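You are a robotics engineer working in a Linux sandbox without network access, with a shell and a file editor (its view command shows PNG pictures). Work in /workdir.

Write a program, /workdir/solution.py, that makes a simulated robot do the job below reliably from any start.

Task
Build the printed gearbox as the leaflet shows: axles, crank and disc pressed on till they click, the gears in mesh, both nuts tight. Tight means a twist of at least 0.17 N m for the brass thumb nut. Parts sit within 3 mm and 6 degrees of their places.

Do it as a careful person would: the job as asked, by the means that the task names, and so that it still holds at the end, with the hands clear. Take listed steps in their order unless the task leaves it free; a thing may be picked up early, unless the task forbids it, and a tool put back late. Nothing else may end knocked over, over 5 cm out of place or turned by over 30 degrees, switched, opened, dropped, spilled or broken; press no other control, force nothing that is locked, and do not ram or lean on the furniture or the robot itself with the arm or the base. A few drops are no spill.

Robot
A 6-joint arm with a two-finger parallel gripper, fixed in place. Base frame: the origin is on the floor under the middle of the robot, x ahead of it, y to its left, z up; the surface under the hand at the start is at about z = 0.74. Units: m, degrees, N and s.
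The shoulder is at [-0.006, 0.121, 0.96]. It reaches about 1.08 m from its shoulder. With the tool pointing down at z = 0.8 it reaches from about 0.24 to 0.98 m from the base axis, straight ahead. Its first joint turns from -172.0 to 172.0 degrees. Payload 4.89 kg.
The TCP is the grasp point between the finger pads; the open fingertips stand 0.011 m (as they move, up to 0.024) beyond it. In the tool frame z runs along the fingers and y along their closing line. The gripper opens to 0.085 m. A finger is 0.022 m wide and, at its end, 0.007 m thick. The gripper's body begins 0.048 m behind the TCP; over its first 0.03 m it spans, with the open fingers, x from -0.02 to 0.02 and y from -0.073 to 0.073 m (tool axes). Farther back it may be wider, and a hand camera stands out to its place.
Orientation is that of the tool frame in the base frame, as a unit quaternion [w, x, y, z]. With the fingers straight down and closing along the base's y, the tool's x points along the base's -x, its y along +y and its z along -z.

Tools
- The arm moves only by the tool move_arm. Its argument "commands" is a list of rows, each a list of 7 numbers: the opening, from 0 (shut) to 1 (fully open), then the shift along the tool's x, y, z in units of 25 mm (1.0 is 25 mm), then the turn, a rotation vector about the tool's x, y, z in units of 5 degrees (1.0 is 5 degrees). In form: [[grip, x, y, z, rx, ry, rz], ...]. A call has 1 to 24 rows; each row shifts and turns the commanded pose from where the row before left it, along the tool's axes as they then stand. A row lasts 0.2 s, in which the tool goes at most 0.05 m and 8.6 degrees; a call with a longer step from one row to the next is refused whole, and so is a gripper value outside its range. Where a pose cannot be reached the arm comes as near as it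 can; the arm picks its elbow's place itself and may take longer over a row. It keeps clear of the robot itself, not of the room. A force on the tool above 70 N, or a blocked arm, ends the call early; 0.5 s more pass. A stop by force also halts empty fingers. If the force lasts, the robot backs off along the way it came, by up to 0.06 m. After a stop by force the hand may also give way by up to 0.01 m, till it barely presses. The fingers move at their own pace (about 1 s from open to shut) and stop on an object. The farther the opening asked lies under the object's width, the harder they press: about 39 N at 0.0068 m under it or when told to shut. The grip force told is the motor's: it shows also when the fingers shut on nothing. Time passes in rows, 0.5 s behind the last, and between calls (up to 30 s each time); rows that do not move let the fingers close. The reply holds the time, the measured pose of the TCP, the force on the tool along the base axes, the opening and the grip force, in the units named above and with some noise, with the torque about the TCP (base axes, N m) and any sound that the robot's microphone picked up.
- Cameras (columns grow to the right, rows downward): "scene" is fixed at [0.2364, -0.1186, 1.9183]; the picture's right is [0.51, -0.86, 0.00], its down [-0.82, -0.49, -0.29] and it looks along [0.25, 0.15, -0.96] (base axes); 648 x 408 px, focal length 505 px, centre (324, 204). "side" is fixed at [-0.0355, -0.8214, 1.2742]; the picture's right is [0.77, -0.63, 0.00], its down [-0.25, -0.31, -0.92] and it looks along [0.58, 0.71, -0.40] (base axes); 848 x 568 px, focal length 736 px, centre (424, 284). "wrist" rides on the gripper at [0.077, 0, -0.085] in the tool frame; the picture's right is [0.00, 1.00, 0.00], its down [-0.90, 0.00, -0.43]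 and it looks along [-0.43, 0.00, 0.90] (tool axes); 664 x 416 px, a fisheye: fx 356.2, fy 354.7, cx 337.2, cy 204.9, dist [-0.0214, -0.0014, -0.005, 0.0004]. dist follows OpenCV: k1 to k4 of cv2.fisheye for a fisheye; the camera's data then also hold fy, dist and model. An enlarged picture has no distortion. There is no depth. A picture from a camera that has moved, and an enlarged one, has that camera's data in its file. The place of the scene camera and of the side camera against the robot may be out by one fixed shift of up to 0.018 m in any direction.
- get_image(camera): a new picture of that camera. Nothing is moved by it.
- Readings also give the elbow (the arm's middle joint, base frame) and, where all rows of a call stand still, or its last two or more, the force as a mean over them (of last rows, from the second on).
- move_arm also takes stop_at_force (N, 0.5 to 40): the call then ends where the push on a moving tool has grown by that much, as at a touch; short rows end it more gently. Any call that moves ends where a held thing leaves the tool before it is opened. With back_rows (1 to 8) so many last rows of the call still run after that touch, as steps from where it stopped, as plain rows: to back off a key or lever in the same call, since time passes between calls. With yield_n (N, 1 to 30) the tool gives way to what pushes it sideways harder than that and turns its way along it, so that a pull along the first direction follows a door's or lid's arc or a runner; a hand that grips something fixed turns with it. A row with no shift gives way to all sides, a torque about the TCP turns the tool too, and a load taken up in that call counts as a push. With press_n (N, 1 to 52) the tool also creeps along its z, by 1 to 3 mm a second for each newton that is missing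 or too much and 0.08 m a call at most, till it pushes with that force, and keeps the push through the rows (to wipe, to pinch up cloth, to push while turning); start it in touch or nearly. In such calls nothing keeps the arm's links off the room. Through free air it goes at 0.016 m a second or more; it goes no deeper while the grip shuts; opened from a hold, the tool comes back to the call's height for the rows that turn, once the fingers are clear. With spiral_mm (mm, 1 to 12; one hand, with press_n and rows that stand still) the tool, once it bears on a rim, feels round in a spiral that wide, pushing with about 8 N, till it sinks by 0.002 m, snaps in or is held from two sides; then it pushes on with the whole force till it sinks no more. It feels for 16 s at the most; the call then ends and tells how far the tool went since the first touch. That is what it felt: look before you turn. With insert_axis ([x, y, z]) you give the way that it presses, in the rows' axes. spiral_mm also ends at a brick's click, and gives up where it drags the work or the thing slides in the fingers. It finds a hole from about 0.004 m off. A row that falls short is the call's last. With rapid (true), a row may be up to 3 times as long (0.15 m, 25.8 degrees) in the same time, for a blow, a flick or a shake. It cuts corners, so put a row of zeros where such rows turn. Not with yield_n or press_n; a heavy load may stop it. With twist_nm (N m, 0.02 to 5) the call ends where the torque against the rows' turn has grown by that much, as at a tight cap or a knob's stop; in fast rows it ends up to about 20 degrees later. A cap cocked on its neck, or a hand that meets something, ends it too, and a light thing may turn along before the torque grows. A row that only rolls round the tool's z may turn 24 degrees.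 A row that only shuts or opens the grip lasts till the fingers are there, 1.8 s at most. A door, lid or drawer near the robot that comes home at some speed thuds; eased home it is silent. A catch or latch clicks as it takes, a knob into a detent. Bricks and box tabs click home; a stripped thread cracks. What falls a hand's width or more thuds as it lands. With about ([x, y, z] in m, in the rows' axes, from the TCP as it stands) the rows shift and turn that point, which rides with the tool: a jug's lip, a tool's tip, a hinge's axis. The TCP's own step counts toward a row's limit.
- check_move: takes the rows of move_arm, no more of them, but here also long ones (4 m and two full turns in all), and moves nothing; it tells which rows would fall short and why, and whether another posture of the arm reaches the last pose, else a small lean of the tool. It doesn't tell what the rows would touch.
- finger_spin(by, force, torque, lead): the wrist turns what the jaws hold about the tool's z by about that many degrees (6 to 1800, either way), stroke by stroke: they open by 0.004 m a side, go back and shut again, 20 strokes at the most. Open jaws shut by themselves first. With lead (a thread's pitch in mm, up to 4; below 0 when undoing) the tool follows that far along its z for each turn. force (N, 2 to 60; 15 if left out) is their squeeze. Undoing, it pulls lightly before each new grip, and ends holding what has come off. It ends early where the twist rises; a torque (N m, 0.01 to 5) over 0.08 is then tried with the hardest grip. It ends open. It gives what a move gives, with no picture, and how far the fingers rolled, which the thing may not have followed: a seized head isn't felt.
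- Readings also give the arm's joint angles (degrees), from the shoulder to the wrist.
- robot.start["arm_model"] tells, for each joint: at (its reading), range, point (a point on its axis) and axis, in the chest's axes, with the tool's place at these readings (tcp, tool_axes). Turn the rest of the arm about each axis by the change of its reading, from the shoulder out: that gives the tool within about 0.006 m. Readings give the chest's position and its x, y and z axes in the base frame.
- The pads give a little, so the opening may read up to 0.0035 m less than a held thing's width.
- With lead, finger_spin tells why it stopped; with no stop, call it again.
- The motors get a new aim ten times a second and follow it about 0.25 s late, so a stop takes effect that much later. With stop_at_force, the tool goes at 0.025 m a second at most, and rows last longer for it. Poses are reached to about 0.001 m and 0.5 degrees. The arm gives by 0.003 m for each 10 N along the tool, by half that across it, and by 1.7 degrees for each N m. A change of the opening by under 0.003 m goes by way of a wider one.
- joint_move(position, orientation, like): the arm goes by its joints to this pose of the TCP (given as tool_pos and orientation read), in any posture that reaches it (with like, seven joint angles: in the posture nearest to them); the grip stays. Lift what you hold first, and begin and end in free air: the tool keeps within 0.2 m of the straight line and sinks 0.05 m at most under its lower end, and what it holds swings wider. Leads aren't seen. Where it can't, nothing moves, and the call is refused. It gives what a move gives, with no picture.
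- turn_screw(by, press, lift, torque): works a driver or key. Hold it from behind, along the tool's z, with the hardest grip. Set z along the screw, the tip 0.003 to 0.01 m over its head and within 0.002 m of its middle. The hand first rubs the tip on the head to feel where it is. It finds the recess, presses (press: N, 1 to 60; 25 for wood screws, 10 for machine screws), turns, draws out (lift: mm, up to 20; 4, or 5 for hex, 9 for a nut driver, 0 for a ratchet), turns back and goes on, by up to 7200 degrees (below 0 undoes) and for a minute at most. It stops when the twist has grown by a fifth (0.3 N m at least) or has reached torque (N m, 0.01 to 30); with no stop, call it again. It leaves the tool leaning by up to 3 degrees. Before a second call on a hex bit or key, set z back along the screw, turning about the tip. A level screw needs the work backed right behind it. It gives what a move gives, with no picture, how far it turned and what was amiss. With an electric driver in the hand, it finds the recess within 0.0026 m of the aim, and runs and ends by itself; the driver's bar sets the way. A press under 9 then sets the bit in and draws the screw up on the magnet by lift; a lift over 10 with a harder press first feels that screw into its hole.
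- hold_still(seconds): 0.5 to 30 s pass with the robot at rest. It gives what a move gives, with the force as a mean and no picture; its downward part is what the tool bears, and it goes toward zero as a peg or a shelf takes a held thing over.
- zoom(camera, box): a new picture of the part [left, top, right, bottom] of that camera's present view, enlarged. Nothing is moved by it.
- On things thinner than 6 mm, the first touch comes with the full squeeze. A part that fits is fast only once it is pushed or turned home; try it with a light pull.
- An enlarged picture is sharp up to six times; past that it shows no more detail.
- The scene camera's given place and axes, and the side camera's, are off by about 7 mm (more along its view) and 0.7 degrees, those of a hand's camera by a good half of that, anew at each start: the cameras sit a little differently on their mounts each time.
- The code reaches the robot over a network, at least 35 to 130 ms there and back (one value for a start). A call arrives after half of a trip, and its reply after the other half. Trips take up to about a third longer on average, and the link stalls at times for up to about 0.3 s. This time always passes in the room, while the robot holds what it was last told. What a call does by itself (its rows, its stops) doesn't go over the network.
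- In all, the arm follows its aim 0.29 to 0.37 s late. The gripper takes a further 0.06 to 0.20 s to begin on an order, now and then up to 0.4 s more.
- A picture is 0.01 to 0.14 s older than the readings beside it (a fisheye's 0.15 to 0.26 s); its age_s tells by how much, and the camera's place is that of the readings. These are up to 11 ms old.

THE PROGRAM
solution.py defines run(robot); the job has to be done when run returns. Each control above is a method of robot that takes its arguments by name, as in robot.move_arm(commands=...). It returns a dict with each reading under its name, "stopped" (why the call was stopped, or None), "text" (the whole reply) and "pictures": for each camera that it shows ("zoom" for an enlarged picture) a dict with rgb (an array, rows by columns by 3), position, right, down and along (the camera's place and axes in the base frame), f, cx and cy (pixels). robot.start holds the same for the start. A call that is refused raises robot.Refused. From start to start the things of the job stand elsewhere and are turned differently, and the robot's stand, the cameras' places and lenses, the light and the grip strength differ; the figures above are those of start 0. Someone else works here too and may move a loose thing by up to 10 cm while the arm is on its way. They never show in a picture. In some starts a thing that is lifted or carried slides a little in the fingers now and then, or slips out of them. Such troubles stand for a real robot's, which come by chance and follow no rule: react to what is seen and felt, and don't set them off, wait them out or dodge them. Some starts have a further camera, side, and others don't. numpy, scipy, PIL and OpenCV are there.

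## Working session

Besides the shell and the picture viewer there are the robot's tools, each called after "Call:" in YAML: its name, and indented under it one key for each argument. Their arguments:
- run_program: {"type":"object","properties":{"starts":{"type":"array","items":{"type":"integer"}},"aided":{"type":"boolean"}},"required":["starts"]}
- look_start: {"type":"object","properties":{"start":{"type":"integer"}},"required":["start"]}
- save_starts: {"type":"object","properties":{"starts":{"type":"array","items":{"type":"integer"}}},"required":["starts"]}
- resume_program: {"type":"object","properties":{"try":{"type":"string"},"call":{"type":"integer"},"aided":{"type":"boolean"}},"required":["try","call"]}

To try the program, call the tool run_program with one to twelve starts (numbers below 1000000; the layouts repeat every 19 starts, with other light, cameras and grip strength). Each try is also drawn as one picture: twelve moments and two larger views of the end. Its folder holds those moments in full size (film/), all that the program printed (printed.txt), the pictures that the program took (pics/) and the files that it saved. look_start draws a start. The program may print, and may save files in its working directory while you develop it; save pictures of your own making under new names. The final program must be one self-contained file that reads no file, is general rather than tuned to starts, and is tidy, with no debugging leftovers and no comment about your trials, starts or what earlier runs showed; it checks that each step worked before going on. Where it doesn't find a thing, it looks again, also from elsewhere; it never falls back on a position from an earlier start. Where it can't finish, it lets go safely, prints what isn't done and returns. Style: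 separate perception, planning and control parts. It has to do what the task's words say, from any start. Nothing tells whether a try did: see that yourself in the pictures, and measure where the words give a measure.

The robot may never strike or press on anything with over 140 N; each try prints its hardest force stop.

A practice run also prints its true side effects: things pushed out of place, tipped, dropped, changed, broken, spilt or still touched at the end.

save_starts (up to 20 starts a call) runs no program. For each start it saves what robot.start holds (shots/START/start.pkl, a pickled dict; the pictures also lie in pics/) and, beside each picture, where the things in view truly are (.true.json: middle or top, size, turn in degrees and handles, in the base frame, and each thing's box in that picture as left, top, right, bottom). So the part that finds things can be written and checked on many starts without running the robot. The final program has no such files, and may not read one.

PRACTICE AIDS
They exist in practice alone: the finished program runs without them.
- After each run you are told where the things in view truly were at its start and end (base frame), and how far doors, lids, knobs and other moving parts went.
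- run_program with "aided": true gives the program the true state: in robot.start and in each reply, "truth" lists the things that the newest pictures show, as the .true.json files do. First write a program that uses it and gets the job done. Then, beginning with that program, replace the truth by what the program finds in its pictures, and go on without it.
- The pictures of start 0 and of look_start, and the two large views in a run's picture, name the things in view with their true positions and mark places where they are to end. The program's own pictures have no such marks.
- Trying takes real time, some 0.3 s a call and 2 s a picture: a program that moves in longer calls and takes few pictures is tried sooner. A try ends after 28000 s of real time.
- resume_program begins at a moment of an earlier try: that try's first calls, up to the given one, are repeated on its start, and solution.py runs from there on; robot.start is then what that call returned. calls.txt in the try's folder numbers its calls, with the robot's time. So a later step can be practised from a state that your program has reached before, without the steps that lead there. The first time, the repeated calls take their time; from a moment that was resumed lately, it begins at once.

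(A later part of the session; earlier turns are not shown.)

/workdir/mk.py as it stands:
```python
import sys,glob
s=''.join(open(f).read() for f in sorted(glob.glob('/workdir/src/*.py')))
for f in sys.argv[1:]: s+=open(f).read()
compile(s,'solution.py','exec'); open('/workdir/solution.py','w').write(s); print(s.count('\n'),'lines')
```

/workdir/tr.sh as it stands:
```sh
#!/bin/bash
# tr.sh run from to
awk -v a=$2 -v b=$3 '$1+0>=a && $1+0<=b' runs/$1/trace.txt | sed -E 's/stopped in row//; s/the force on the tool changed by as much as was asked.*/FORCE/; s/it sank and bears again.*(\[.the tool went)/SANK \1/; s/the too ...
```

View /workdir/runs/017_start28/film.png

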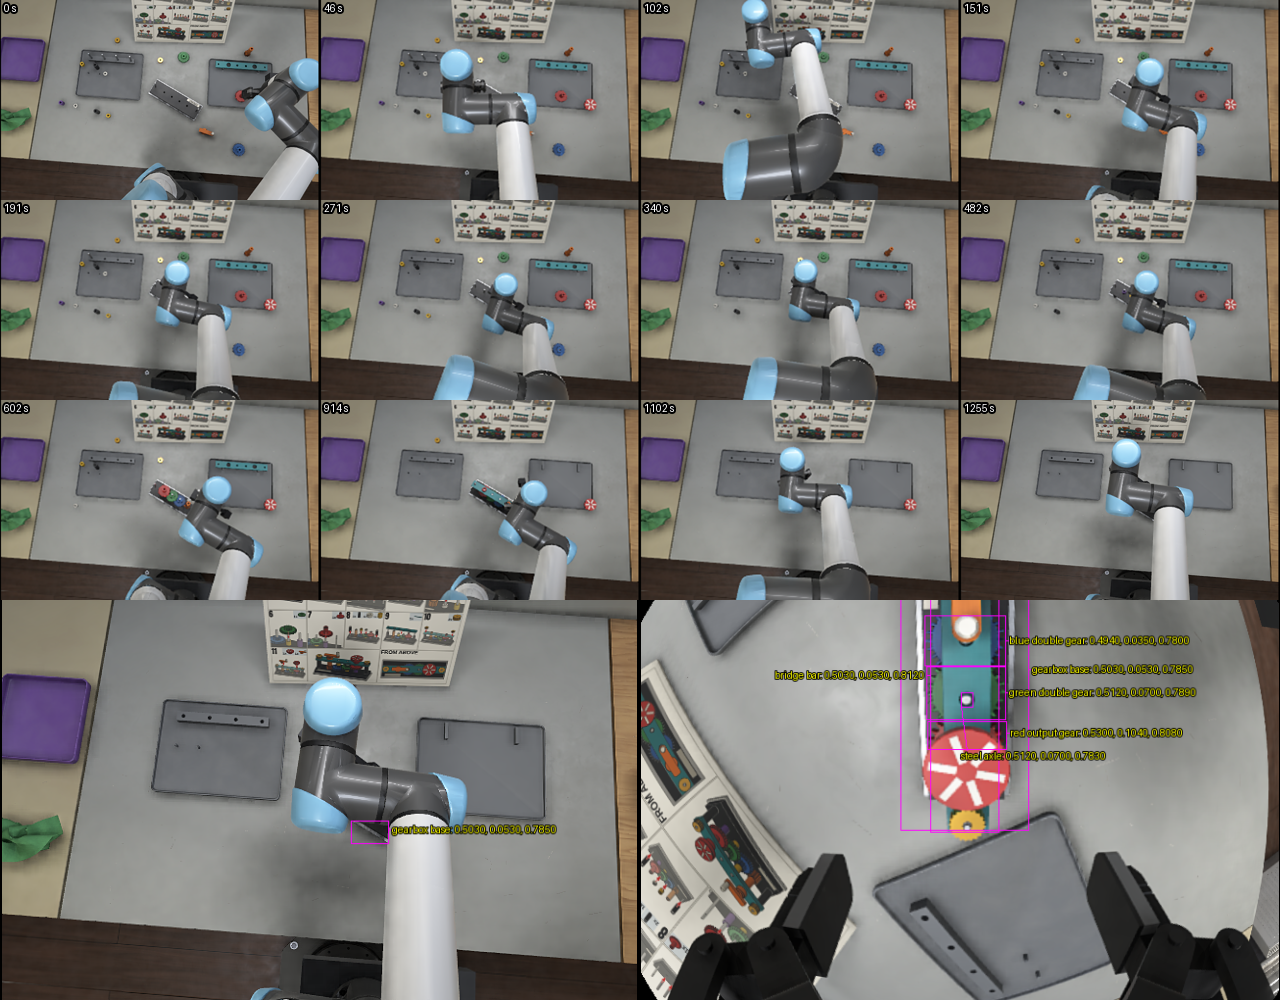

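View /workdir/runs/017_start37/film.png

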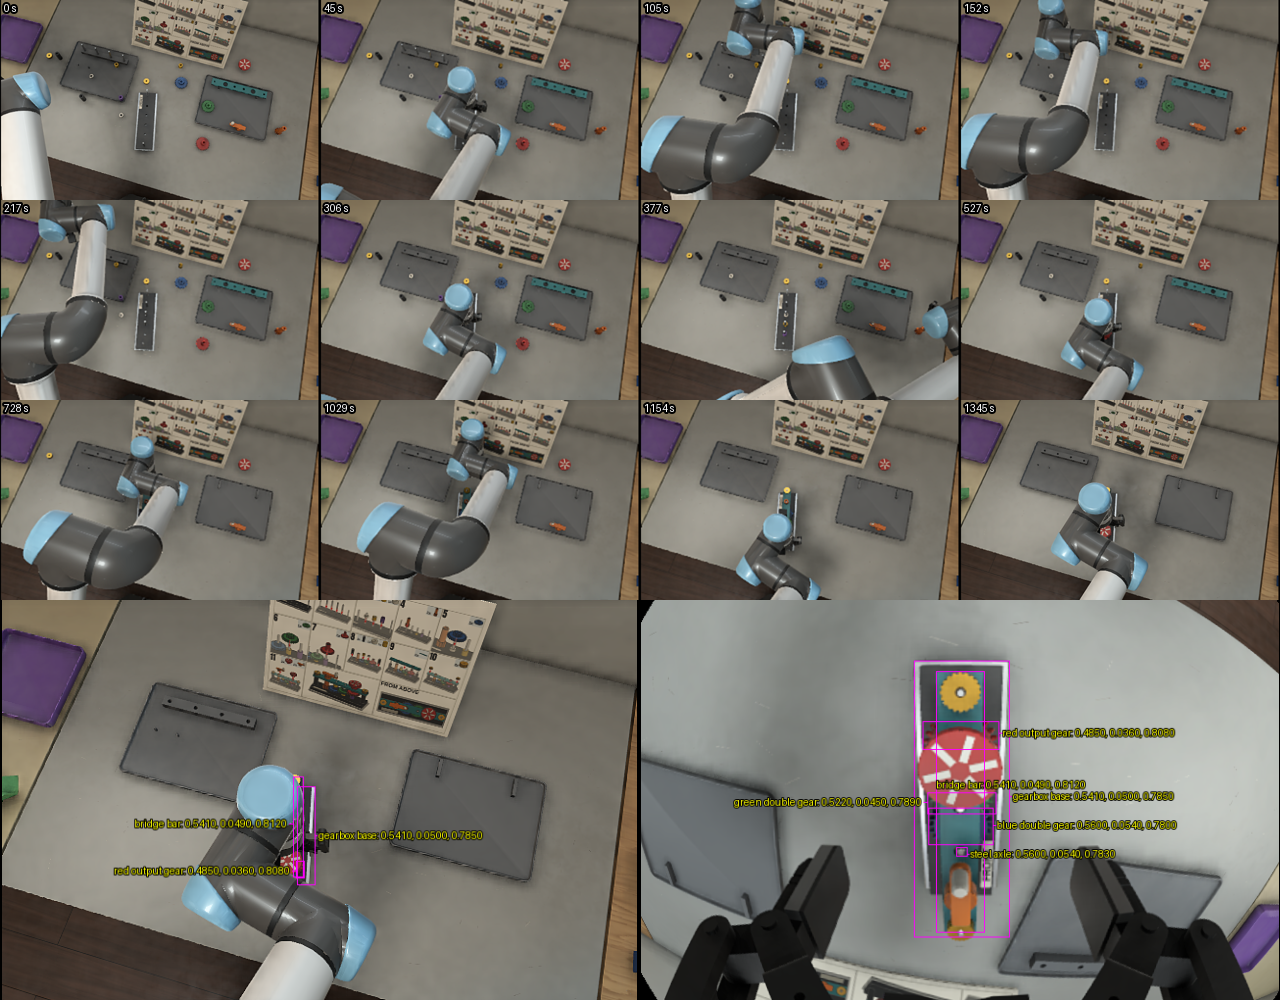

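```bash
cd /workdir; cp -r src src_018; python mk.py tail_dev.py
```

```text
2180 lines
```

Call:
run_program:
  starts: [38,39,42,43,44,48,49,50]

```text
start 38: the program ran to its end; ended at 1159 s after 532 calls; force stops 0; side effects: none; picture: runs/018_start38/film.png
truly, at the start (base frame, m): gearbox base middle [0.403, -0.026, 0.785], turned 21.0 degrees; short spacer middle [0.369, 0.182, 0.744], turned 33.0 degrees; medium spacer middle [0.342, 0.268, 0.749], turned -43.0 degrees; long spacer middle [0.703, 0.104, 0.753], turned 81.0 degrees; medium spacer middle [0.425, 0.09, 0.749], turned 151.0 degrees; short spacer middle [0.526, 0.104, 0.744], turned -123.0 degrees; orange tall pinion middle [0.689, 0.014, 0.773], turned 88.0 degrees; blue double gear middle [0.674, -0.499, 0.749], turned 120.0 degrees; green double gear middle [0.692, -0.065, 0.749], turned -59.0 degrees; red output gear middle [0.587, -0.27, 0.765], turned -106.0 degrees; bridge bar middle [0.695, -0.274, 0.762], turned -88.0 degrees; bridge pillar middle [0.654, 0.487, 0.763], turned 56.0 degrees; bridge pillar middle [0.57, 0.525, 0.763], turned -86.0 degrees; steel axle middle [0.666, 0.395, 0.781], turned -90.0 degrees; steel axle middle [0.666, 0.335, 0.781], turned -90.0 degrees; steel axle middle [0.666, 0.275, 0.781], turned -90.0 degrees
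truly, at the end (base frame, m): gearbox base middle [0.402, -0.025, 0.785], turned 21.0 degrees; short spacer middle [0.42, -0.019, 0.802], turned 38.0 degrees; medium spacer middle [0.384, -0.033, 0.798], turned -51.0 degrees; long spacer middle [0.456, -0.005, 0.775], turned 101.0 degrees; medium spacer middle [0.42, -0.019, 0.771], turned 170.0 degrees; short spacer middle [0.384, -0.032, 0.766], turned -102.0 degrees; orange tall pinion middle [0.347, -0.046, 0.795], turned 126.0 degrees; blue double gear middle [0.384, -0.032, 0.78], turned -180.0 degrees; green double gear middle [0.42, -0.018, 0.789], turned -25.0 degrees; red output gear middle [0.456, -0.005, 0.808], turned -56.0 degrees; bridge bar middle [0.402, -0.026, 0.812], turned 21.0 degrees; bridge pillar middle [0.304, -0.062, 0.785], turned 45.0 degrees; bridge pillar middle [0.499, 0.011, 0.785], turned -95.0 degrees; steel axle middle [0.456, -0.005, 0.783], turned -84.0 degrees; steel axle middle [0.42, -0.019, 0.783], turned -84.0 degrees; steel axle middle [0.383, -0.032, 0.783], turned -82.0 degrees
1159 The gearbox is built.

start 39: the program ran to its end; ended at 1455 s after 676 calls; force stops 0; side effects: none; picture: runs/018_start39/film.png
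truly, at the start (base frame, m): gearbox base middle [0.584, 0.17, 0.785], turned -14.0 degrees; short spacer middle [0.756, 0.275, 0.744], turned -75.0 degrees; medium spacer middle [0.643, 0.639, 0.749], turned 138.0 degrees; long spacer middle [0.902, 0.464, 0.753], turned 113.0 degrees; medium spacer middle [0.793, 0.284, 0.749], turned -6.0 degrees; short spacer middle [0.475, 0.469, 0.744], turned -60.0 degrees; orange tall pinion middle [0.659, -0.039, 0.779], turned -105.0 degrees; blue double gear middle [0.927, -0.163, 0.749], turned -10.0 degrees; green double gear middle [0.482, -0.02, 0.749], turned 12.0 degrees; red output gear middle [0.699, -0.194, 0.765], turned -168.0 degrees; bridge bar middle [0.778, -0.135, 0.762], turned -90.0 degrees; bridge pillar middle [0.838, 0.602, 0.763], turned 173.0 degrees; bridge pillar middle [0.604, 0.522, 0.769], turned -150.0 degrees; steel axle middle [0.766, 0.545, 0.781], turned -90.0 degrees; steel axle middle [0.766, 0.485, 0.781], turned -90.0 degrees; steel axle middle [0.766, 0.425, 0.781], turned -90.0 degrees
truly, at the end (base frame, m): gearbox base middle [0.584, 0.17, 0.785], turned -14.0 degrees; short spacer middle [0.565, 0.174, 0.766], turned -104.0 degrees; medium spacer middle [0.603, 0.165, 0.771], turned 79.0 degrees; long spacer middle [0.64, 0.155, 0.775], turned 131.0 degrees; medium spacer middle [0.565, 0.174, 0.798], turned -161.0 degrees; short spacer middle [0.602, 0.165, 0.802], turned -105.0 degrees; orange tall pinion middle [0.527, 0.184, 0.795], turned -104.0 degrees; blue double gear middle [0.565, 0.174, 0.78], turned -14.0 degrees; green double gear middle [0.603, 0.165, 0.789], turned 27.0 degrees; red output gear middle [0.64, 0.155, 0.808], turned -157.0 degrees; bridge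 bar middle [0.583, 0.17, 0.812], turned -14.0 degrees; bridge pillar middle [0.684, 0.144, 0.785], turned 136.0 degrees; bridge pillar middle [0.483, 0.195, 0.785], turned 166.0 degrees; steel axle middle [0.64, 0.155, 0.783], turned -26.0 degrees; steel axle middle [0.603, 0.165, 0.783], turned -134.0 degrees; steel axle middle [0.565, 0.174, 0.783], turned -119.0 degrees
202 the axle at x = 58 mm: it slipped out of the fingers
1128 the thumb nut at x = 104 mm: it slipped out of the fingers
1455 The gearbox is built.

start 42: the program ran to its end; ended at 1297 s after 575 calls; force stops 0; side effects: none; picture: runs/018_start42/film.png
truly, at the start (base frame, m): gearbox base middle [0.578, 0.091, 0.785], turned 12.0 degrees; short spacer middle [0.7, 0.286, 0.75], turned -154.0 degrees; medium spacer middle [0.88, 0.485, 0.749], turned -34.0 degrees; long spacer middle [0.536, 0.274, 0.753], turned -98.0 degrees; medium spacer middle [0.712, 0.229, 0.755], turned 18.0 degrees; short spacer middle [0.733, 0.094, 0.744], turned 59.0 degrees; orange tall pinion middle [0.638, -0.019, 0.773], turned -107.0 degrees; blue double gear middle [0.47, -0.181, 0.749], turned -39.0 degrees; green double gear middle [0.728, -0.223, 0.755], turned 102.0 degrees; red output gear middle [0.763, 0.02, 0.759], turned -78.0 degrees; bridge bar middle [0.809, -0.235, 0.762], turned -86.0 degrees; bridge pillar middle [0.649, 0.372, 0.769], turned -5.0 degrees; bridge pillar middle [0.795, 0.338, 0.769], turned 117.0 degrees; steel axle middle [0.766, 0.445, 0.781], turned -90.0 degrees; steel axle middle [0.766, 0.385, 0.781], turned -90.0 degrees; steel axle middle [0.766, 0.325, 0.781], turned -90.0 degrees
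truly, at the end (base frame, m): gearbox base middle [0.576, 0.095, 0.785], turned 10.0 degrees; short spacer middle [0.595, 0.098, 0.802], turned -158.0 degrees; medium spacer middle [0.557, 0.091, 0.798], turned -24.0 degrees; long spacer middle [0.633, 0.105, 0.775], turned -101.0 degrees; medium spacer middle [0.595, 0.098, 0.771], turned -56.0 degrees; short spacer middle [0.557, 0.091, 0.766], turned 68.0 degrees; orange tall pinion middle [0.518, 0.084, 0.795], turned 41.0 degrees; blue double gear middle [0.557, 0.091, 0.78], turned -45.0 degrees; green double gear middle [0.595, 0.098, 0.789], turned 172.0 degrees; red output gear middle [0.633, 0.105, 0.808], turned -62.0 degrees; bridge bar middle [0.575, 0.094, 0.812], turned 10.0 degrees; bridge pillar middle [0.474, 0.076, 0.785], turned -10.0 degrees; bridge pillar middle [0.678, 0.113, 0.785], turned 113.0 degrees; steel axle middle [0.633, 0.105, 0.783], turned -110.0 degrees; steel axle middle [0.595, 0.098, 0.783], turned -95.0 degrees; steel axle middle [0.557, 0.091, 0.783], turned -95.0 degrees
1297 The gearbox is built.

start 43: the program ran to its end; ended at 1327 s after 616 calls; force stops 0; side effects: none; picture: runs/018_start43/film.png
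truly, at the start (base frame, m): gearbox base middle [0.539, -0.282, 0.785], turned -34.0 degrees; short spacer middle [0.823, -0.349, 0.75], turned -27.0 degrees; medium spacer middle [0.609, -0.103, 0.749], turned -92.0 degrees; long spacer middle [0.785, -0.4, 0.753], turned 6.0 degrees; medium spacer middle [0.773, 0.012, 0.749], turned -137.0 degrees; short spacer middle [0.967, -0.393, 0.744], turned -134.0 degrees; orange tall pinion middle [0.558, -0.713, 0.773], turned -55.0 degrees; blue double gear middle [0.216, -0.684, 0.749], turned 140.0 degrees; green double gear middle [0.669, -0.489, 0.749], turned 169.0 degrees; red output gear middle [0.301, -0.443, 0.759], turned 95.0 degrees; bridge bar middle [0.49, -0.681, 0.762], turned -135.0 degrees; bridge pillar middle [0.705, -0.08, 0.763], turned -38.0 degrees; bridge pillar middle [0.841, -0.094, 0.769], turned -62.0 degrees; steel axle middle [0.962, -0.192, 0.781], turned -135.0 degrees; steel axle middle [0.92, -0.234, 0.781], turned -135.0 degrees; steel axle middle [0.878, -0.276, 0.781], turned -135.0 degrees
truly, at the end (base frame, m): gearbox base middle [0.538, -0.281, 0.785], turned -33.0 degrees; short spacer middle [0.521, -0.271, 0.766], turned -105.0 degrees; medium spacer middle [0.554, -0.292, 0.771], turned -96.0 degrees; long spacer middle [0.586, -0.314, 0.775], turned 18.0 degrees; medium spacer middle [0.521, -0.271, 0.798], turned -155.0 degrees; short spacer middle [0.554, -0.292, 0.802], turned 13.0 degrees; orange tall pinion middle [0.489, -0.249, 0.795], turned -33.0 degrees; blue double gear middle [0.522, -0.271, 0.78], turned -158.0 degrees; green double gear middle [0.554, -0.293, 0.789], turned -157.0 degrees; red output gear middle [0.586, -0.314, 0.808], turned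 135.0 degrees; bridge bar middle [0.538, -0.282, 0.812], turned -34.0 degrees; bridge pillar middle [0.451, -0.224, 0.785], turned -56.0 degrees; bridge pillar middle [0.625, -0.339, 0.785], turned -80.0 degrees; steel axle middle [0.587, -0.314, 0.783], turned -153.0 degrees; steel axle middle [0.554, -0.292, 0.783], turned -136.0 degrees; steel axle middle [0.522, -0.271, 0.783], turned -138.0 degrees
1030 the thumb nut at x = 104 mm: it slipped out of the fingers
1327 The gearbox is built.

start 44: the program ran to its end; ended at 1464 s after 702 calls; force stops 0; side effects: none; picture: runs/018_start44/film.png
truly, at the start (base frame, m): gearbox base middle [0.752, 0.272, 0.785], turned 22.0 degrees; short spacer middle [0.562, 0.626, 0.744], turned 81.0 degrees; medium spacer middle [0.506, 0.718, 0.749], turned 31.0 degrees; long spacer middle [0.331, 0.59, 0.753], turned -176.0 degrees; medium spacer middle [0.681, 0.407, 0.749], turned 168.0 degrees; short spacer middle [0.55, 0.209, 0.744], turned -14.0 degrees; orange tall pinion middle [0.963, 0.023, 0.779], turned -134.0 degrees; blue double gear middle [0.782, -0.094, 0.749], turned 23.0 degrees; green double gear middle [0.606, 0.135, 0.749], turned 31.0 degrees; red output gear middle [0.851, 0.159, 0.765], turned 69.0 degrees; bridge bar middle [0.964, 0.136, 0.762], turned -45.0 degrees; bridge pillar middle [0.623, 0.541, 0.763], turned 11.0 degrees; bridge pillar middle [0.38, 0.477, 0.769], turned 114.0 degrees; steel axle middle [0.474, 0.609, 0.781], turned -45.0 degrees; steel axle middle [0.517, 0.566, 0.781], turned -45.0 degrees; steel axle middle [0.559, 0.524, 0.781], turned -45.0 degrees
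truly, at the end (base frame, m): gearbox base middle [0.751, 0.272, 0.785], turned 22.0 degrees; short spacer middle [0.769, 0.279, 0.802], turned 58.0 degrees; medium spacer middle [0.733, 0.265, 0.798], turned 9.0 degrees; long spacer middle [0.806, 0.295, 0.775], turned 146.0 degrees; medium spacer middle [0.769, 0.279, 0.771], turned 161.0 degrees; short spacer middle [0.733, 0.265, 0.766], turned -11.0 degrees; orange tall pinion middle [0.698, 0.25, 0.795], turned -83.0 degrees; blue double gear middle [0.734, 0.265, 0.78], turned 57.0 degrees; green double gear middle [0.769, 0.279, 0.789], turned 61.0 degrees; red output gear middle [0.805, 0.294, 0.808], turned 89.0 degrees; bridge bar middle [0.752, 0.272, 0.812], turned 22.0 degrees; bridge pillar middle [0.656, 0.232, 0.785], turned 4.0 degrees; bridge pillar middle [0.847, 0.311, 0.785], turned 93.0 degrees; steel axle middle [0.805, 0.294, 0.783], turned -67.0 degrees; steel axle middle [0.769, 0.279, 0.783], turned -67.0 degrees; steel axle middle [0.733, 0.265, 0.783], turned 11.0 degrees
177 the axle at x = -19 mm: it did not click
291 the axle at x = -19 mm: it did not click
1464 The gearbox is built.

start 48: the program ran to its end; ended at 1390 s after 654 calls; force stops 0; side effects: none; picture: runs/018_start48/film.png
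truly, at the start (base frame, m): gearbox base middle [0.652, 0.046, 0.785], turned -90.0 degrees; short spacer middle [0.579, 0.453, 0.744], turned -172.0 degrees; medium spacer middle [0.772, 0.107, 0.749], turned 6.0 degrees; long spacer middle [0.786, 0.053, 0.753], turned 6.0 degrees; medium spacer middle [0.492, 0.54, 0.749], turned -119.0 degrees; short spacer middle [0.724, 0.175, 0.744], turned 81.0 degrees; orange tall pinion middle [0.539, 0.025, 0.773], turned -7.0 degrees; blue double gear middle [0.668, -0.183, 0.755], turned -88.0 degrees; green double gear middle [0.626, -0.309, 0.755], turned 97.0 degrees; red output gear middle [0.812, -0.028, 0.759], turned 157.0 degrees; bridge bar middle [0.778, -0.235, 0.762], turned -90.0 degrees; bridge pillar middle [0.502, 0.24, 0.763], turned -124.0 degrees; bridge pillar middle [0.789, 0.162, 0.763], turned -89.0 degrees; steel axle middle [0.766, 0.445, 0.781], turned -90.0 degrees; steel axle middle [0.766, 0.385, 0.781], turned -90.0 degrees; steel axle middle [0.766, 0.325, 0.781], turned -90.0 degrees
truly, at the end (base frame, m): gearbox base middle [0.652, 0.047, 0.785], turned -90.0 degrees; short spacer middle [0.652, 0.028, 0.802], turned 97.0 degrees; medium spacer middle [0.652, 0.028, 0.771], turned -98.0 degrees; long spacer middle [0.652, -0.011, 0.775], turned -85.0 degrees; medium spacer middle [0.652, 0.067, 0.798], turned 105.0 degrees; short spacer middle [0.652, 0.067, 0.766], turned -84.0 degrees; orange tall pinion middle [0.652, 0.105, 0.795], turned -93.0 degrees; blue double gear middle [0.652, 0.067, 0.78], turned 36.0 degrees; green double gear middle [0.652, 0.028, 0.789], turned 47.0 degrees; red output gear middle [0.652, -0.011, 0.808], turned 84.0 degrees; bridge bar middle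 [0.652, 0.047, 0.812], turned -91.0 degrees; bridge pillar middle [0.652, -0.057, 0.785], turned 130.0 degrees; bridge pillar middle [0.653, 0.151, 0.785], turned 40.0 degrees; steel axle middle [0.651, -0.011, 0.783], turned 150.0 degrees; steel axle middle [0.652, 0.028, 0.783], turned 164.0 degrees; steel axle middle [0.652, 0.066, 0.783], turned 165.0 degrees
245 the short spacer at x = -19 mm: it slipped out of the fingers
524 the green gear at x = 19 mm: it is no longer where it was
529 the green gear at x = 19 mm: it is no longer where it was
626 the pillar at x = -104 mm: it slipped out of the fingers
1390 The gearbox is built.

start 49: the program ran to its end; ended at 1456 s after 660 calls; force stops 0; side effects: none; picture: runs/018_start49/film.png
truly, at the start (base frame, m): gearbox base middle [0.479, -0.024, 0.785], turned -5.0 degrees; short spacer middle [0.454, 0.255, 0.744], turned 94.0 degrees; medium spacer middle [0.563, 0.405, 0.755], turned -74.0 degrees; long spacer middle [0.722, 0.099, 0.753], turned -4.0 degrees; medium spacer middle [0.751, 0.035, 0.749], turned 120.0 degrees; short spacer middle [0.739, 0.141, 0.744], turned 25.0 degrees; orange tall pinion middle [0.831, -0.279, 0.773], turned 71.0 degrees; blue double gear middle [0.57, -0.171, 0.755], turned -47.0 degrees; green double gear middle [0.578, -0.309, 0.755], turned -102.0 degrees; red output gear middle [0.903, -0.224, 0.759], turned -25.0 degrees; bridge bar middle [0.728, -0.235, 0.762], turned -90.0 degrees; bridge pillar middle [0.677, 0.251, 0.769], turned 31.0 degrees; bridge pillar middle [0.606, 0.487, 0.769], turned 111.0 degrees; steel axle middle [0.716, 0.445, 0.781], turned -90.0 degrees; steel axle middle [0.716, 0.385, 0.781], turned -90.0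 degrees; steel axle middle [0.716, 0.325, 0.781], turned -90.0 degrees
truly, at the end (base frame, m): gearbox base middle [0.478, -0.023, 0.785], turned -6.0 degrees; short spacer middle [0.497, -0.025, 0.766], turned 72.0 degrees; medium spacer middle [0.498, -0.025, 0.798], turned -79.0 degrees; long spacer middle [0.42, -0.017, 0.775], turned -8.0 degrees; medium spacer middle [0.459, -0.021, 0.771], turned 129.0 degrees; short spacer middle [0.459, -0.021, 0.802], turned 20.0 degrees; orange tall pinion middle [0.536, -0.029, 0.795], turned -159.0 degrees; blue double gear middle [0.498, -0.026, 0.78], turned -88.0 degrees; green double gear middle [0.459, -0.021, 0.789], turned -27.0 degrees; red output gear middle [0.42, -0.018, 0.808], turned 35.0 degrees; bridge bar middle [0.477, -0.024, 0.812], turned -6.0 degrees; bridge pillar middle [0.582, -0.034, 0.785], turned 10.0 degrees; bridge pillar middle [0.375, -0.013, 0.785], turned 72.0 degrees; steel axle middle [0.42, -0.018, 0.783], turned -126.0 degrees; steel axle middle [0.459, -0.021, 0.783], turned -111.0 degrees; steel axle middle [0.497, -0.025, 0.783], turned -110.0 degrees
165 the axle at x = -58 mm: it is no longer where it was
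1094 the thumb nut at x = 104 mm: it slipped out of the fingers
1456 The gearbox is built.

start 50: the program ran to its end; ended at 1324 s after 604 calls; force stops 0; side effects: none; picture: runs/018_start50/film.png
truly, at the start (base frame, m): gearbox base middle [0.712, 0.111, 0.785], turned -90.0 degrees; short spacer middle [0.66, 0.598, 0.744], turned 172.0 degrees; medium spacer middle [0.663, 0.413, 0.755], turned -15.0 degrees; long spacer middle [0.633, 0.226, 0.753], turned -111.0 degrees; medium spacer middle [0.579, 0.159, 0.749], turned -44.0 degrees; short spacer middle [0.74, 0.58, 0.744], turned 116.0 degrees; orange tall pinion middle [0.583, -0.008, 0.773], turned -164.0 degrees; blue double gear middle [0.584, -0.329, 0.749], turned 97.0 degrees; green double gear middle [0.847, 0.113, 0.749], turned 62.0 degrees; red output gear middle [0.867, 0.014, 0.759], turned 64.0 degrees; bridge bar middle [0.828, -0.185, 0.762], turned -90.0 degrees; bridge pillar middle [0.786, 0.276, 0.769], turned -56.0 degrees; bridge pillar middle [0.95, 0.394, 0.763], turned -48.0 degrees; steel axle middle [0.816, 0.495, 0.781], turned -90.0 degrees; steel axle middle [0.816, 0.435, 0.781], turned -90.0 degrees; steel axle middle [0.816, 0.375, 0.781], turned -90.0 degrees
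truly, at the end (base frame, m): gearbox base middle [0.713, 0.112, 0.785], turned -89.0 degrees; short spacer middle [0.713, 0.092, 0.802], turned 52.0 degrees; medium spacer middle [0.713, 0.131, 0.798], turned -105.0 degrees; long spacer middle [0.714, 0.053, 0.775], turned 144.0 degrees; medium spacer middle [0.714, 0.092, 0.771], turned -132.0 degrees; short spacer middle [0.713, 0.131, 0.766], turned -22.0 degrees; orange tall pinion middle [0.713, 0.17, 0.795], turned -106.0 degrees; blue double gear middle [0.713, 0.131, 0.78], turned 68.0 degrees; green double gear middle [0.713, 0.092, 0.789], turned -8.0 degrees; red output gear middle [0.715, 0.053, 0.808], turned -14.0 degrees; bridge bar middle [0.713, 0.112, 0.812], turned -89.0 degrees; bridge pillar middle [0.712, 0.215, 0.785], turned 19.0 degrees; bridge pillar middle [0.715, 0.007, 0.785], turned -157.0 degrees; steel axle middle [0.714, 0.053, 0.783], turned 151.0 degrees; steel axle middle [0.714, 0.092, 0.783], turned 166.0 degrees; steel axle middle [0.713, 0.131, 0.783], turned 168.0 degrees
96 the axle at x = -58 mm: it slipped out of the fingers
153 the axle at x = -19 mm: it sits 14 mm too high
1324 The gearbox is built.
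```

```bash
cd /workdir; ls runs/018_start44 runs/018_start44/film; ./tr.sh 018_start44 150 330 200 | head -150
```

```text
runs/018_start44:
calls.txt
film
film.png
log.pkl
pics
printed.txt
solution.py
trace.txt

runs/018_start44/film:
00_0s.png
01_42s.png
02_95s.png
03_136s.png
04_223s.png
05_335s.png
06_462s.png
07_633s.png
08_869s.png
09_1094s.png
10_1302s.png
11_1464s.png
 160.3 send<lower [731.5 260. 827.6] held@[-22.2 -1.4 -2.5] F [1.6, 1.1, 8.3] Mz 0.03 gap 0.0082 20.7 [': [-0.0015, -0.0019, -0.0024]'] 
 162.6 send<lower [731.7 259.9 815.4] held@[-21.9 -1.6 -14.7] F [-1.8, 4.0, 15.4] Mz 0.01 gap 0.0078 20.4 
 164.1 send<fasten [731.6 259.7 815.4] held@[-22.1 -1.6 -14.7] F [0.3, 4.9, 9.4] Mz 0.02 gap 0.0078 20.8 
 165.2 send<fasten [731.5 258.5 815.7] held@[-22.8 -2.9 -14.4] F [0.4, 2.9, 5.5] Mz -0.02 gap 0.0078 21.1 
 166.7 send<fasten [731.4 258.3 815.7] held@[-23.1 -3. -14.4] F [-1.0, 1.2, 5.1] Mz 0.02 gap 0.0078 20.6 
 168.6 send<set_fingers [731.4 258.2 815.7] F [0.5, 0.4, 0.2] Mz 0.0 gap 0.0176 0.1 
 170.0 send<set_fingers [731.4 258.2 815.7] F [-0.2, 0.0, -0.2] Mz -0.02 gap 0.0176 0.1 
 171.9 send<rise [729.5 257.5 874.9] F [0.6, 0.6, 0.0] Mz -0.02 gap 0.0176 0.2 
 173.4 send<rise [729.5 257.5 874.8] F [0.9, -0.3, -0.2] Mz -0.02 gap 0.0176 0.0 
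 175.5 send<set_fingers [729.5 257.5 874.8] F [-0.1, 1.3, -1.3] Mz -0.01 gap 0.0852 0.1 
 177.0 send<set_fingers [729.5 257.5 874.8] F [0.1, 0.4, -0.9] Mz 0.0 gap 0.0852 0.1 
 177.0 !! the axle at x = -19 mm: it did not click
 178.1 send<rise [729.5 257.5 874.8] F [0.1, 0.2, -1.1] Mz -0.01 gap 0.0852 0.0 
 179.5 send<rise [729.5 257.5 874.8] F [-0.3, 0.6, -0.3] Mz 0.01 gap 0.0852 0.1 
 180.6 send<set_fingers [729.5 257.5 874.8] F [0.3, 0.3, 0.2] Mz -0.05 gap 0.0852 0.2 
 182.1 send<set_fingers [729.5 257.5 874.8] F [-0.5, -0.5, -0.4] Mz 0.03 gap 0.0852 0.1 
 182.1 pic 30 on_pin
 182.1 base True base [752.8 270.6 738.7] yaw 22.3 tilt 0.0 m 0.77
 182.1 on pin axle [ 0. -0. 3.6] yaw 0.0 m 0.21
 186.3 send<travel [746.4 229.1 853.6] F [-0.4, 1.0, -0.6] Mz -0.01 gap 0.0852 0.1 
 187.8 send<travel [746.4 229.1 853.6] F [0.8, 0.6, 0.5] Mz 0.01 gap 0.0852 0.1 
 187.8 pic 31 on_pin
 187.8 base True base [752.6 270.6 738.7] yaw 22.2 tilt 0.0 m 0.87
 187.8 on pin axle [0. 0. 5.3] yaw 0.0 m 0.10
 193.5 send<travel [721.3 288.6 858.9] F [0.6, -0.7, 0.1] Mz 0.0 gap 0.0852 0.0 
 195.0 send<travel [721.4 288.5 858.9] F [0.3, 0.1, 0.1] Mz -0.03 gap 0.0852 0.0 
 196.9 send<travel [721.5 291.6 852.8] F [0.2, 0.4, 0.1] Mz 0.01 gap 0.0852 0.0 
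 196.9 pic 32 on_pin
 196.9 base True base [752.7 270.5 738.7] yaw 22.3 tilt 0.0 m 0.90
 196.9 on pin axle [-0. 0. 13.5] yaw 0.0 m 0.07
 201.1 send<travel [719.6 253. 994.8] F [-0.4, 0.7, -1.1] Mz -0.02 gap 0.0852 0.0 
 201.1 pic 33 scan<scan_around
 204.3 send<travel [728.4 246.7 995.4] F [-0.6, 0.4, 0.4] Mz -0.01 gap 0.0852 0.1 
 204.3 pic 34 scan<scan_around
 209.3 send<travel [724.3 263. 994.1] F [0.3, 0.6, 0.0] Mz 0.0 gap 0.0852 0.0 
 209.3 pic 35 scan<scan_around
 209.3 resting 11s axle [752. 287. 765.] 0.51 t90; axle [650. 228. 765.] 0.45 t90; axle [887. 248. 749.] 0.41 t90
 223.5 send<travel [759.7 290.7 869.1] F [0.1, 0.3, 0.0] Mz 0.0 gap 0.0852 0.1 
 223.5 pic 36 close_up<examine
 223.5 fit axle [726.4 259.7 764.7] yaw 49.7 tilt 90.0 m 0.63
 226.8 send<travel [751.7 295.8 868.1] F [0.2, 0.6, -0.8] Mz 0.03 gap 0.0852 0.1 
 226.8 pic 37 close_up<examine
 226.8 fit axle [774.3 312.9 764.7] yaw -130.7 tilt 90.0 m 0.82
 230.2 send<travel [759.4 289.5 867.8] F [-0.5, 0.7, 0.2] Mz -0.02 gap 0.0852 0.1 
 230.2 pic 38 close_up<examine
 230.2 fit axle [728.1 261.2 764.7] yaw 49.8 tilt 90.0 m 0.57
 233.5 send<travel [750.8 293.6 868.7] F [0.2, -0.5, 0.3] Mz -0.01 gap 0.0852 0.1 
 233.5 pic 39 close_up<examine
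 233.5 fit axle [774.5 312.8 764.7] yaw -130.8 tilt 90.0 m 0.82
 233.5 pic 40 revisit<choose
 233.5 grip 1s pitch 24 yaw -131 held [-47.2 -0. 46.8] w 0.008 o 0.022 direct True cost 10.5
 236.4 send<set_fingers [750.9 293.6 868.8] F [-0.3, -0.8, 0.3] Mz 0.01 gap 0.0217 0.1 
 242.0 send<travel [763.6 303. 875.2] F [-0.4, 0.1, -1.0] Mz -0.01 gap 0.0217 0.1 
 245.7 send<travel [768.8 305.4 803.3] F [0.2, -0.3, -0.2] Mz -0.01 gap 0.0217 0.1 
 245.7 pic 41 grasp<fetch
 245.7 refit axle [728.7 259.1 764.7] yaw 49.3 tilt 90.0 m 0.93 moved [-0.1 -0.7 0. ]
 247.2 send<grasp [770.1 306.1 789. ] F [0.3, 0.1, -0.2] Mz 0.01 gap 0.0217 0.1 
 248.7 send<set_fingers [770.1 306.1 789.1] F [-1.0, -0.3, -0.7] Mz -0.03 gap 0.0074 20.6 
 248.7 pic 42 grasp<fetch
 248.7 in hand axle SLID moved [ 0.6 0.3 -0.3] tilt 90.0 m 0.76 (was 0.93)
 250.3 send<fetch [768.5 305.9 819.4] held@[-26.9 -1.5 34.7] F [0.5, 0.7, -0.2] Mz 0.01 gap 0.0074 21.0 
 255.9 send<travel [749.1 243.9 902.7] held@[-19.7 0. 80.2] F [0.0, 0.1, 0.4] Mz 0.0 gap 0.0074 20.6 
 256.9 send<travel [749.1 243.9 902.8] held@[-19.7 0. 80.3] F [0.2, 0.3, -0.6] Mz 0.02 gap 0.0074 21.4 
 256.9 pic 43 sight<line_up
 256.9 in hand axle SLID moved [-0. -0.1 -0.8] tilt 0.0 m 0.74 (was 0.76)
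 256.9 base True base [752.9 270.7 738.7] yaw 22.1 tilt 0.0 m 0.90
 259.0 send<sink [749.7 245.9 836.2] held@[-18.1 0.6 13.9] F [-0.1, 0.6, -0.6] Mz 0.0 gap 0.0074 20.6 
 259.0 pic 44 sight<line_up
 259.0 in hand axle moved [ 0. -0.1 0.2] tilt 0.0 m 0.70 (was 0.74)
 259.0 base True base [752.4 270.3 738.7] yaw 22.3 tilt 0.0 m 0.92
 260.4 send<sink [748.9 243.8 830.5] held@[-19.2 -0.7 8.1] F [0.0, -0.3, -0.4] Mz -0.01 gap 0.0074 20.5 
 261.7 send<sink [748.7 243.9 826.7] held@[-19.3 -0.5 4.3] F [0.4, -0.7, -0.3] Mz 0.01 gap 0.0074 21.0 
 263.2 send<lower [748.8 243.2 822.5] held@[-19.6 -0.9 0.3] F [0.0, 0.3, -1.0] Mz 0.05 gap 0.0074 20.7 5: FORCE
 280.5 send<lower [747.7 244. 817.6] held@[-20.3 0.5 -4.6] F [0.9, -0.2, 8.4] Mz -0.02 gap 0.0074 20.2 [': [-0.0013, 0.001, -0.0043]'] 
 282.6 send<lower [749. 243.2 805.1] held@[-19.5 -0.4 -16.9] F [0.1, 0.6, 12.3] Mz 0.01 gap 0.0074 20.3 
 284.1 send<fasten [748.6 243.1 805.1] held@[-19.9 -0.5 -17. ] F [1.2, -0.3, 10.3] Mz 0.02 gap 0.0074 20.4 
 285.1 send<fasten [748.6 243.2 805.4] held@[-19.8 -0.8 -16.9] F [-0.7, 0.5, 2.7] Mz 0.0 gap 0.0074 20.8 
 286.4 send<set_fingers [748.6 243.3 804.4] F [-0.1, 0.3, 0.0] Mz 0.0 gap 0.0181 0.0 
 288.5 send<rise [749.2 243.3 880.1] F [-0.1, 0.1, 0.1] Mz 0.04 gap 0.0181 0.0 
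 290.6 send<set_fingers [749.2 243.3 880.1] F [-0.3, -0.6, -0.2] Mz 0.01 gap 0.0848 0.0 
 290.6 !! the axle at x = -19 mm: it did not click
 291.7 send<rise [749.2 243.3 880.1] F [-0.3, -0.2, -0.1] Mz -0.02 gap 0.0848 0.0 
 292.8 send<set_fingers [749.2 243.3 880.1] F [0.4, -0.1, 0.4] Mz 0.01 gap 0.0848 0.1 
 292.8 pic 45 on_pin
 292.8 base True base [752.9 270.9 738.7] yaw 22.3 tilt 0.0 m 0.93
 292.8 on pin axle [-0.1 0. 1.1] yaw 0.0 m 0.82
 295.2 send<set_fingers [749.2 243.3 880.1] F [0.1, 0.3, 0.2] Mz 0.05 gap 0.0001 16.8 
 300.8 send<travel [645.5 222.4 875.1] F [0.6, 1.0, -0.1] Mz -0.02 gap 0.0001 17.0 
 305.1 send<travel [733.1 263.5 872.6] F [-0.4, 0.3, 0.5] Mz -0.01 gap 0.0001 17.3 
 308.3 send<push_home [734.2 263.3 841.5] F [-0.5, -0.6, 1.1] Mz -0.02 gap 0.0001 16.4 ['heard: snap'] 13: FORCE
 310.0 send<rise [734.4 264.2 895.8] F [0.5, 0.6, -0.2] Mz -0.03 gap 0.0001 17.4 
 311.5 send<rise [734.3 264.2 895.7] F [0.9, 0.7, -0.4] Mz -0.04 gap 0.0001 16.9 
 313.8 send<set_fingers [734.3 264.2 895.7] F [-0.4, -0.8, 1.4] Mz -0.01 gap 0.0855 0.1 
 315.3 send<set_fingers [734.3 264.2 895.7] F [0.8, 0.5, 0.1] Mz 0.01 gap 0.0855 0.0 
 315.3 pic 46 on_pin<inspect
 315.3 base True base [752.5 270.7 738.7] yaw 22.3 tilt 0.0 m 0.92
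 315.3 on pin axle [-0. 0. -0.6] yaw 0.0 m 0.87
 315.3 ===== 2 the axle at x = 19 mm
 318.6 send<travel [524.5 572.4 886.6] F [0.7, 0.0, 0.0] Mz 0.02 gap 0.0855 0.1 
 320.0 send<travel [524.6 572.3 886.7] F [0.3, 0.8, 0.2] Mz 0.04 gap 0.0855 0.1 
 320.0 pic 47 close_up<examine
 320.0 fit axle [516.8 565.2 744.7] yaw 0.0 tilt 0.0 m 0.84
 320.0 pic 48 revisit<choose
 320.0 grip 0s pitch 0 yaw 45 held [ 0. 0. 69.] w 0.008 o 0.022 direct True cost 0.0
 322.1 send<set_fingers [524.6 572.3 886.7] F [0.2, -0.2, -0.7] Mz -0.01 gap 0.0226 0.0 
 324.0 send<travel [516.8 565.9 847.8] F [0.1, -0.4, 0.1] Mz 0.0 gap 0.0226 0.1 
 324.0 pic 49 grasp<fetch
 324.0 refit axle [516.9 565.2 744.7] yaw 0.0 tilt 0.0 m 0.84 moved [0.1 0. 0. ]
 326.4 send<grasp [516.4 565.9 815.2] F [0.0, 0.2, 0.8] Mz 0.01 gap 0.0226 0.1 
 328.1 send<set_fingers [516.5 565.8 815.3] F [-0.2, -0.9, 0.4] Mz 0.0 gap 0.0078 20.7 
 328.1 pic 50 grasp<fetch
 328.1 in hand axle moved [-0.6 0.1 0. ] tilt 0.0 m 0.80 (was 0.84)
 329.6 send<fetch [515.9 564.4 844.8] held@[-106.9 361.8 13.6] F [0.8, 0.5, -0.5] Mz 0.01 gap 0.0078 20.7 
```

```bash
cd /workdir; ./tr.sh 018_start44 118 162 210; echo; grep -a " base " runs/018_start42/trace.txt | awk '{print $1,$5,$6,$7,$9}' | awk 'NR%3==0' | tr '\n' ';' | cut -c1-2500
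```

```text
 119.2 send<set_fingers [700.3 248.4 876.1] F [0.3, 0.6, 0.2] Mz -0.01 gap 0.0852 0.0 
 119.2 pic 23 on_pin<inspect
 119.2 base True base [753. 270.8 738.7] yaw 22.2 tilt 0.0 m 0.73
 119.2 on pin axle [ 0. -0. -0.9] yaw 0.0 m 0.85
 119.2 ===== 1 the axle at x = -19 mm
 122.3 send<travel [567.2 528.4 881.7] F [0.3, -0.4, -0.5] Mz -0.01 gap 0.0852 0.1 
 122.3 pic 24 close_up<examine
 122.3 fit axle [559.2 522.8 744.7] yaw 0.0 tilt 0.0 m 0.87
 122.3 pic 25 revisit<choose
 122.3 grip 0s pitch 0 yaw 30 held [ 0. 0. 69.] w 0.008 o 0.022 direct True cost 0.0
 124.4 send<set_fingers [567.2 528.4 881.7] F [-0.1, -0.4, 0.2] Mz 0.04 gap 0.0218 0.0 
 126.7 send<travel [559.2 523.5 845.8] F [-0.3, 0.7, 0.0] Mz -0.03 gap 0.0218 0.0 
 126.7 pic 26 grasp<fetch
 126.7 refit axle [559.3 522.8 744.7] yaw 0.0 tilt 0.0 m 0.82 moved [ 0.1 -0.1 0. ]
 129.1 send<grasp [559.2 522.7 814.5] F [-0.9, 0.5, 0.8] Mz 0.02 gap 0.0218 0.0 
 130.6 send<set_fingers [559.3 522.8 814.5] F [-0.6, -0.2, -0.3] Mz 0.02 gap 0.0076 20.6 
 130.6 pic 27 grasp<fetch
 130.6 in hand axle moved [-0.6 -0.2 -0. ] tilt 0.0 m 0.80 (was 0.82)
 132.4 send<fetch [559.6 522.2 843.8] held@[-82.7 306. 13.7] F [-0.1, -0.2, -0.3] Mz 0.02 gap 0.0076 20.9 
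 136.5 send<travel [733.6 262.7 907.5] held@[-19.7 -0.3 77.4] F [-0.6, -0.1, 0.2] Mz 0.0 gap 0.0076 21.0 
 136.5 pic 28 sight<line_up
 136.5 in hand axle moved [ 0. 0.2 -0. ] tilt 0.0 m 0.67 (was 0.80)
 136.5 base True base [752.7 270.6 738.7] yaw 22.2 tilt 0.0 m 0.75
 138.5 send<sink [733.8 262.8 843.2] held@[-19.2 0. 13.1] F [0.5, 0.1, 0.1] Mz -0.05 gap 0.0076 20.4 
 138.5 pic 29 sight<line_up
 138.5 in hand axle moved [0. 0.1 0. ] tilt 0.0 m 0.62 (was 0.67)
 138.5 base True base [752.8 270.8 738.7] yaw 22.3 tilt 0.0 m 0.82
 140.0 send<sink [735.1 263.4 838.3] held@[-17.9 0. 8.2] F [0.9, -0.6, -0.1] Mz -0.01 gap 0.0076 21.1 
 141.4 send<sink [733.2 263.2 834. ] held@[-19.8 0.6 3.9] F [0.0, -0.3, 0.1] Mz 0.0 gap 0.0076 21.1 
 143.1 send<lower [733.1 262. 830.1] held@[-20.3 -0.5 0. ] F [0.4, 0.0, 0.7] Mz 0.0 gap 0.0076 20.5 5: FORCE
 160.3 send<lower [731.5 260. 827.6] held@[-22.2 -1.4 -2.5] F [1.6, 1.1, 8.3] Mz 0.03 gap 0.0082 20.7 [': [-0.0015, -0.0019, -0.0024]'] 

104.8 [577.8 89.9 738.6] 11.8;141.9 [577.7 89.9 738.6] 11.7;178.6 [577.1 90.3 738.6] 11.6;214.7 [577.1 90.2 738.6] 11.6;268.9 [576.9 90.1 738.6] 11.7;339.0 [577. 90.5 738.6] 11.7;397.0 [577.1 90.7 738.6] 11.8;462.6 [576.9 90.2 738.6] 11.7;534.5 [576.8 90.4 738.6] 11.7;596.0 [576.9 90.2 738.6] 11.7;678.8 [576.8 90.2 738.6] 11.7;735.8 [577. 90.5 738.6] 11.8;1012.1 [574.7 92.5 738.6] 10.1;1244.3 [575.3 92.8 738.6] 10.3;1289.9 [575. 93.2 738.6] 10.3;
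```

```bash
cd /workdir; ./tr.sh 018_start50 88 185 190 | grep -v "send<travel\|send<set_f\|send<rise"
```

```text
 92.1 pic 22 sight<line_up
 92.1 in hand axle moved [-0. -0.1 0.5] tilt 0.0 m 0.77 (was 0.67)
 92.1 base True base [711.5 109.8 739.1] yaw -89.9 tilt 0.0 m 0.91
 94.4 send<sink [710.9 168.3 843.3] held@[-58.3 -0.5 12.6] F [-0.5, -0.6, 0.3] Mz -0.02 gap 0.0066 1.3 
 94.4 pic 23 sight<line_up
 94.4 in hand axle SLID moved [-0. 0. 11.2] tilt 0.0 m 0.63 (was 0.77)
 94.4 base True base [711.3 110.2 739.1] yaw -89.9 tilt 0.0 m 0.95
 95.5 send<sink [711. 168.2 843.8] held@[-57.9 -0.3 1.9] F [0.4, 0.7, -0.1] Mz 0.02 gap 0.0 28.8 2: the held thing left the tool; the commanded pose is now the measured one
 95.5 !! the axle at x = -58 mm: it slipped out of the fingers
 100.7 pic 24 on_pin
 100.7 base True base [711.4 110.2 739.1] yaw -89.8 tilt 0.0 m 0.94
 100.7 on pin axle [-0. -0.2 1.3] yaw 0.0 m 0.69
 111.1 send<push_home [711.1 168.9 841. ] F [0.0, -0.3, 0.8] Mz 0.03 gap 0.0 29.0 ['heard: snap'] 13: FORCE
 118.2 pic 25 on_pin<inspect
 118.2 base True base [711.5 110.4 739.1] yaw -89.8 tilt 0.0 m 0.83
 118.2 on pin axle [ 0. 0. -1.] yaw 0.0 m 0.72
 118.2 ===== 1 the axle at x = -19 mm
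 121.0 pic 26 close_up<examine
 121.0 fit axle [814.7 373.8 745.1] yaw 0.0 tilt 0.0 m 0.71
 121.0 pic 27 revisit<choose
 121.0 grip 0s pitch 0 yaw 15 held [ 0. 0. 69.] w 0.008 o 0.022 direct True cost 0.0
 125.5 pic 28 grasp<fetch
 125.5 refit axle [814.3 374.3 745.1] yaw 0.0 tilt 0.0 m 0.80 moved [-0.4 0.4 0. ]
 128.0 send<grasp [814.5 374.8 815.8] F [0.1, -0.3, -0.6] Mz 0.0 gap 0.0227 0.0 
 129.7 pic 29 grasp<fetch
 129.7 in hand axle SLID moved [-1. -0.4 -0. ] tilt 0.0 m 0.83 (was 0.80)
 131.5 send<fetch [814.7 374.5 845.3] held@[-263.9 104.7 13.6] F [0.0, 0.1, 0.1] Mz 0.01 gap 0.0076 38.2 
 136.7 pic 30 sight<line_up
 136.7 in hand axle SLID moved [ 0. -0.1 1.6] tilt 0.2 m 0.76 (was 0.83)
 136.7 base True base [711.5 110.2 739.1] yaw -90.0 tilt 0.0 m 0.82
 138.8 send<sink [712. 131.2 846.4] held@[-20.3 0.8 13.2] F [-0.5, -0.5, -0.4] Mz 0.0 gap 0.0076 38.8 
 138.8 pic 31 sight<line_up
 138.8 in hand axle moved [-0. 0.1 -0.5] tilt 0.0 m 0.68 (was 0.76)
 138.8 base True base [711.5 110.2 739.1] yaw -89.9 tilt 0.0 m 0.96
 140.3 send<sink [711.6 129.8 841.1] held@[-19. 0.5 8.4] F [0.2, 0.2, -0.9] Mz -0.02 gap 0.0076 38.8 
 141.7 send<sink [711.3 130.8 838.9] held@[-20. 0.2 6.2] F [-0.3, -0.5, -1.1] Mz 0.0 gap 0.0076 38.6 
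 144.6 send<lower [711.1 130.5 819. ] held@[-19.7 -0. -13.7] F [-1.6, 0.3, 0.4] Mz 0.01 gap 0.0076 39.0 ['heard: snap'] 12: FORCE
 146.1 send<fasten [711.3 130.5 819. ] held@[-19.7 0.2 -13.7] F [-6.1, -0.4, 19.4] Mz 0.0 gap 0.0076 38.8 
 147.2 send<fasten [711.2 130.5 818.9] held@[-19.7 0.1 -13.8] F [-1.3, 0.1, 8.0] Mz 0.04 gap 0.0076 38.9 
 152.8 pic 32 on_pin<inspect
 152.8 base True base [711.4 110.4 739.1] yaw -89.9 tilt 0.0 m 0.86
 152.8 on pin axle [-0. 0. 13.7] yaw 0.0 m 0.59
 152.8 !! the axle at x = -19 mm: it sits 14 mm too high
 155.3 pic 33 on_pin
 155.3 base True base [711.4 110.4 739.1] yaw -89.9 tilt 0.0 m 0.87
 155.3 on pin axle [-0. 0. 13.6] yaw 0.0 m 0.60
 164.9 send<push_home [711.1 128.8 847.3] F [-0.5, 0.3, 0.0] Mz 0.02 gap 0.0002 28.7 
 166.9 send<push_home [711.1 129.1 841. ] F [-2.4, 0.2, 11.5] Mz -0.02 gap 0.0002 28.4 
 168.8 send<push_home [711.2 129.1 840.9] F [-4.4, -1.0, 20.6] Mz 0.04 gap 0.0002 28.8 
 170.8 send<push_home [711.5 129.1 840.8] F [-7.3, -0.4, 28.0] Mz 0.01 gap 0.0002 29.4 
 178.3 pic 34 on_pin<inspect
 178.3 base True base [711.5 110.3 739.1] yaw -89.9 tilt 0.0 m 0.85
 178.3 on pin axle [-0.1 -0. -1.1] yaw 0.0 m 0.72
 178.3 ===== 2 the axle at x = 19 mm
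 182.9 pic 35 close_up<examine
 182.9 fit axle [814.7 433.9 745.1] yaw 0.0 tilt 0.0 m 0.72
 182.9 pic 36 revisit<choose
 182.9 grip 0s pitch 0 yaw 15 held [ 0. 0. 69.] w 0.008 o 0.022 direct True cost 0.0
```

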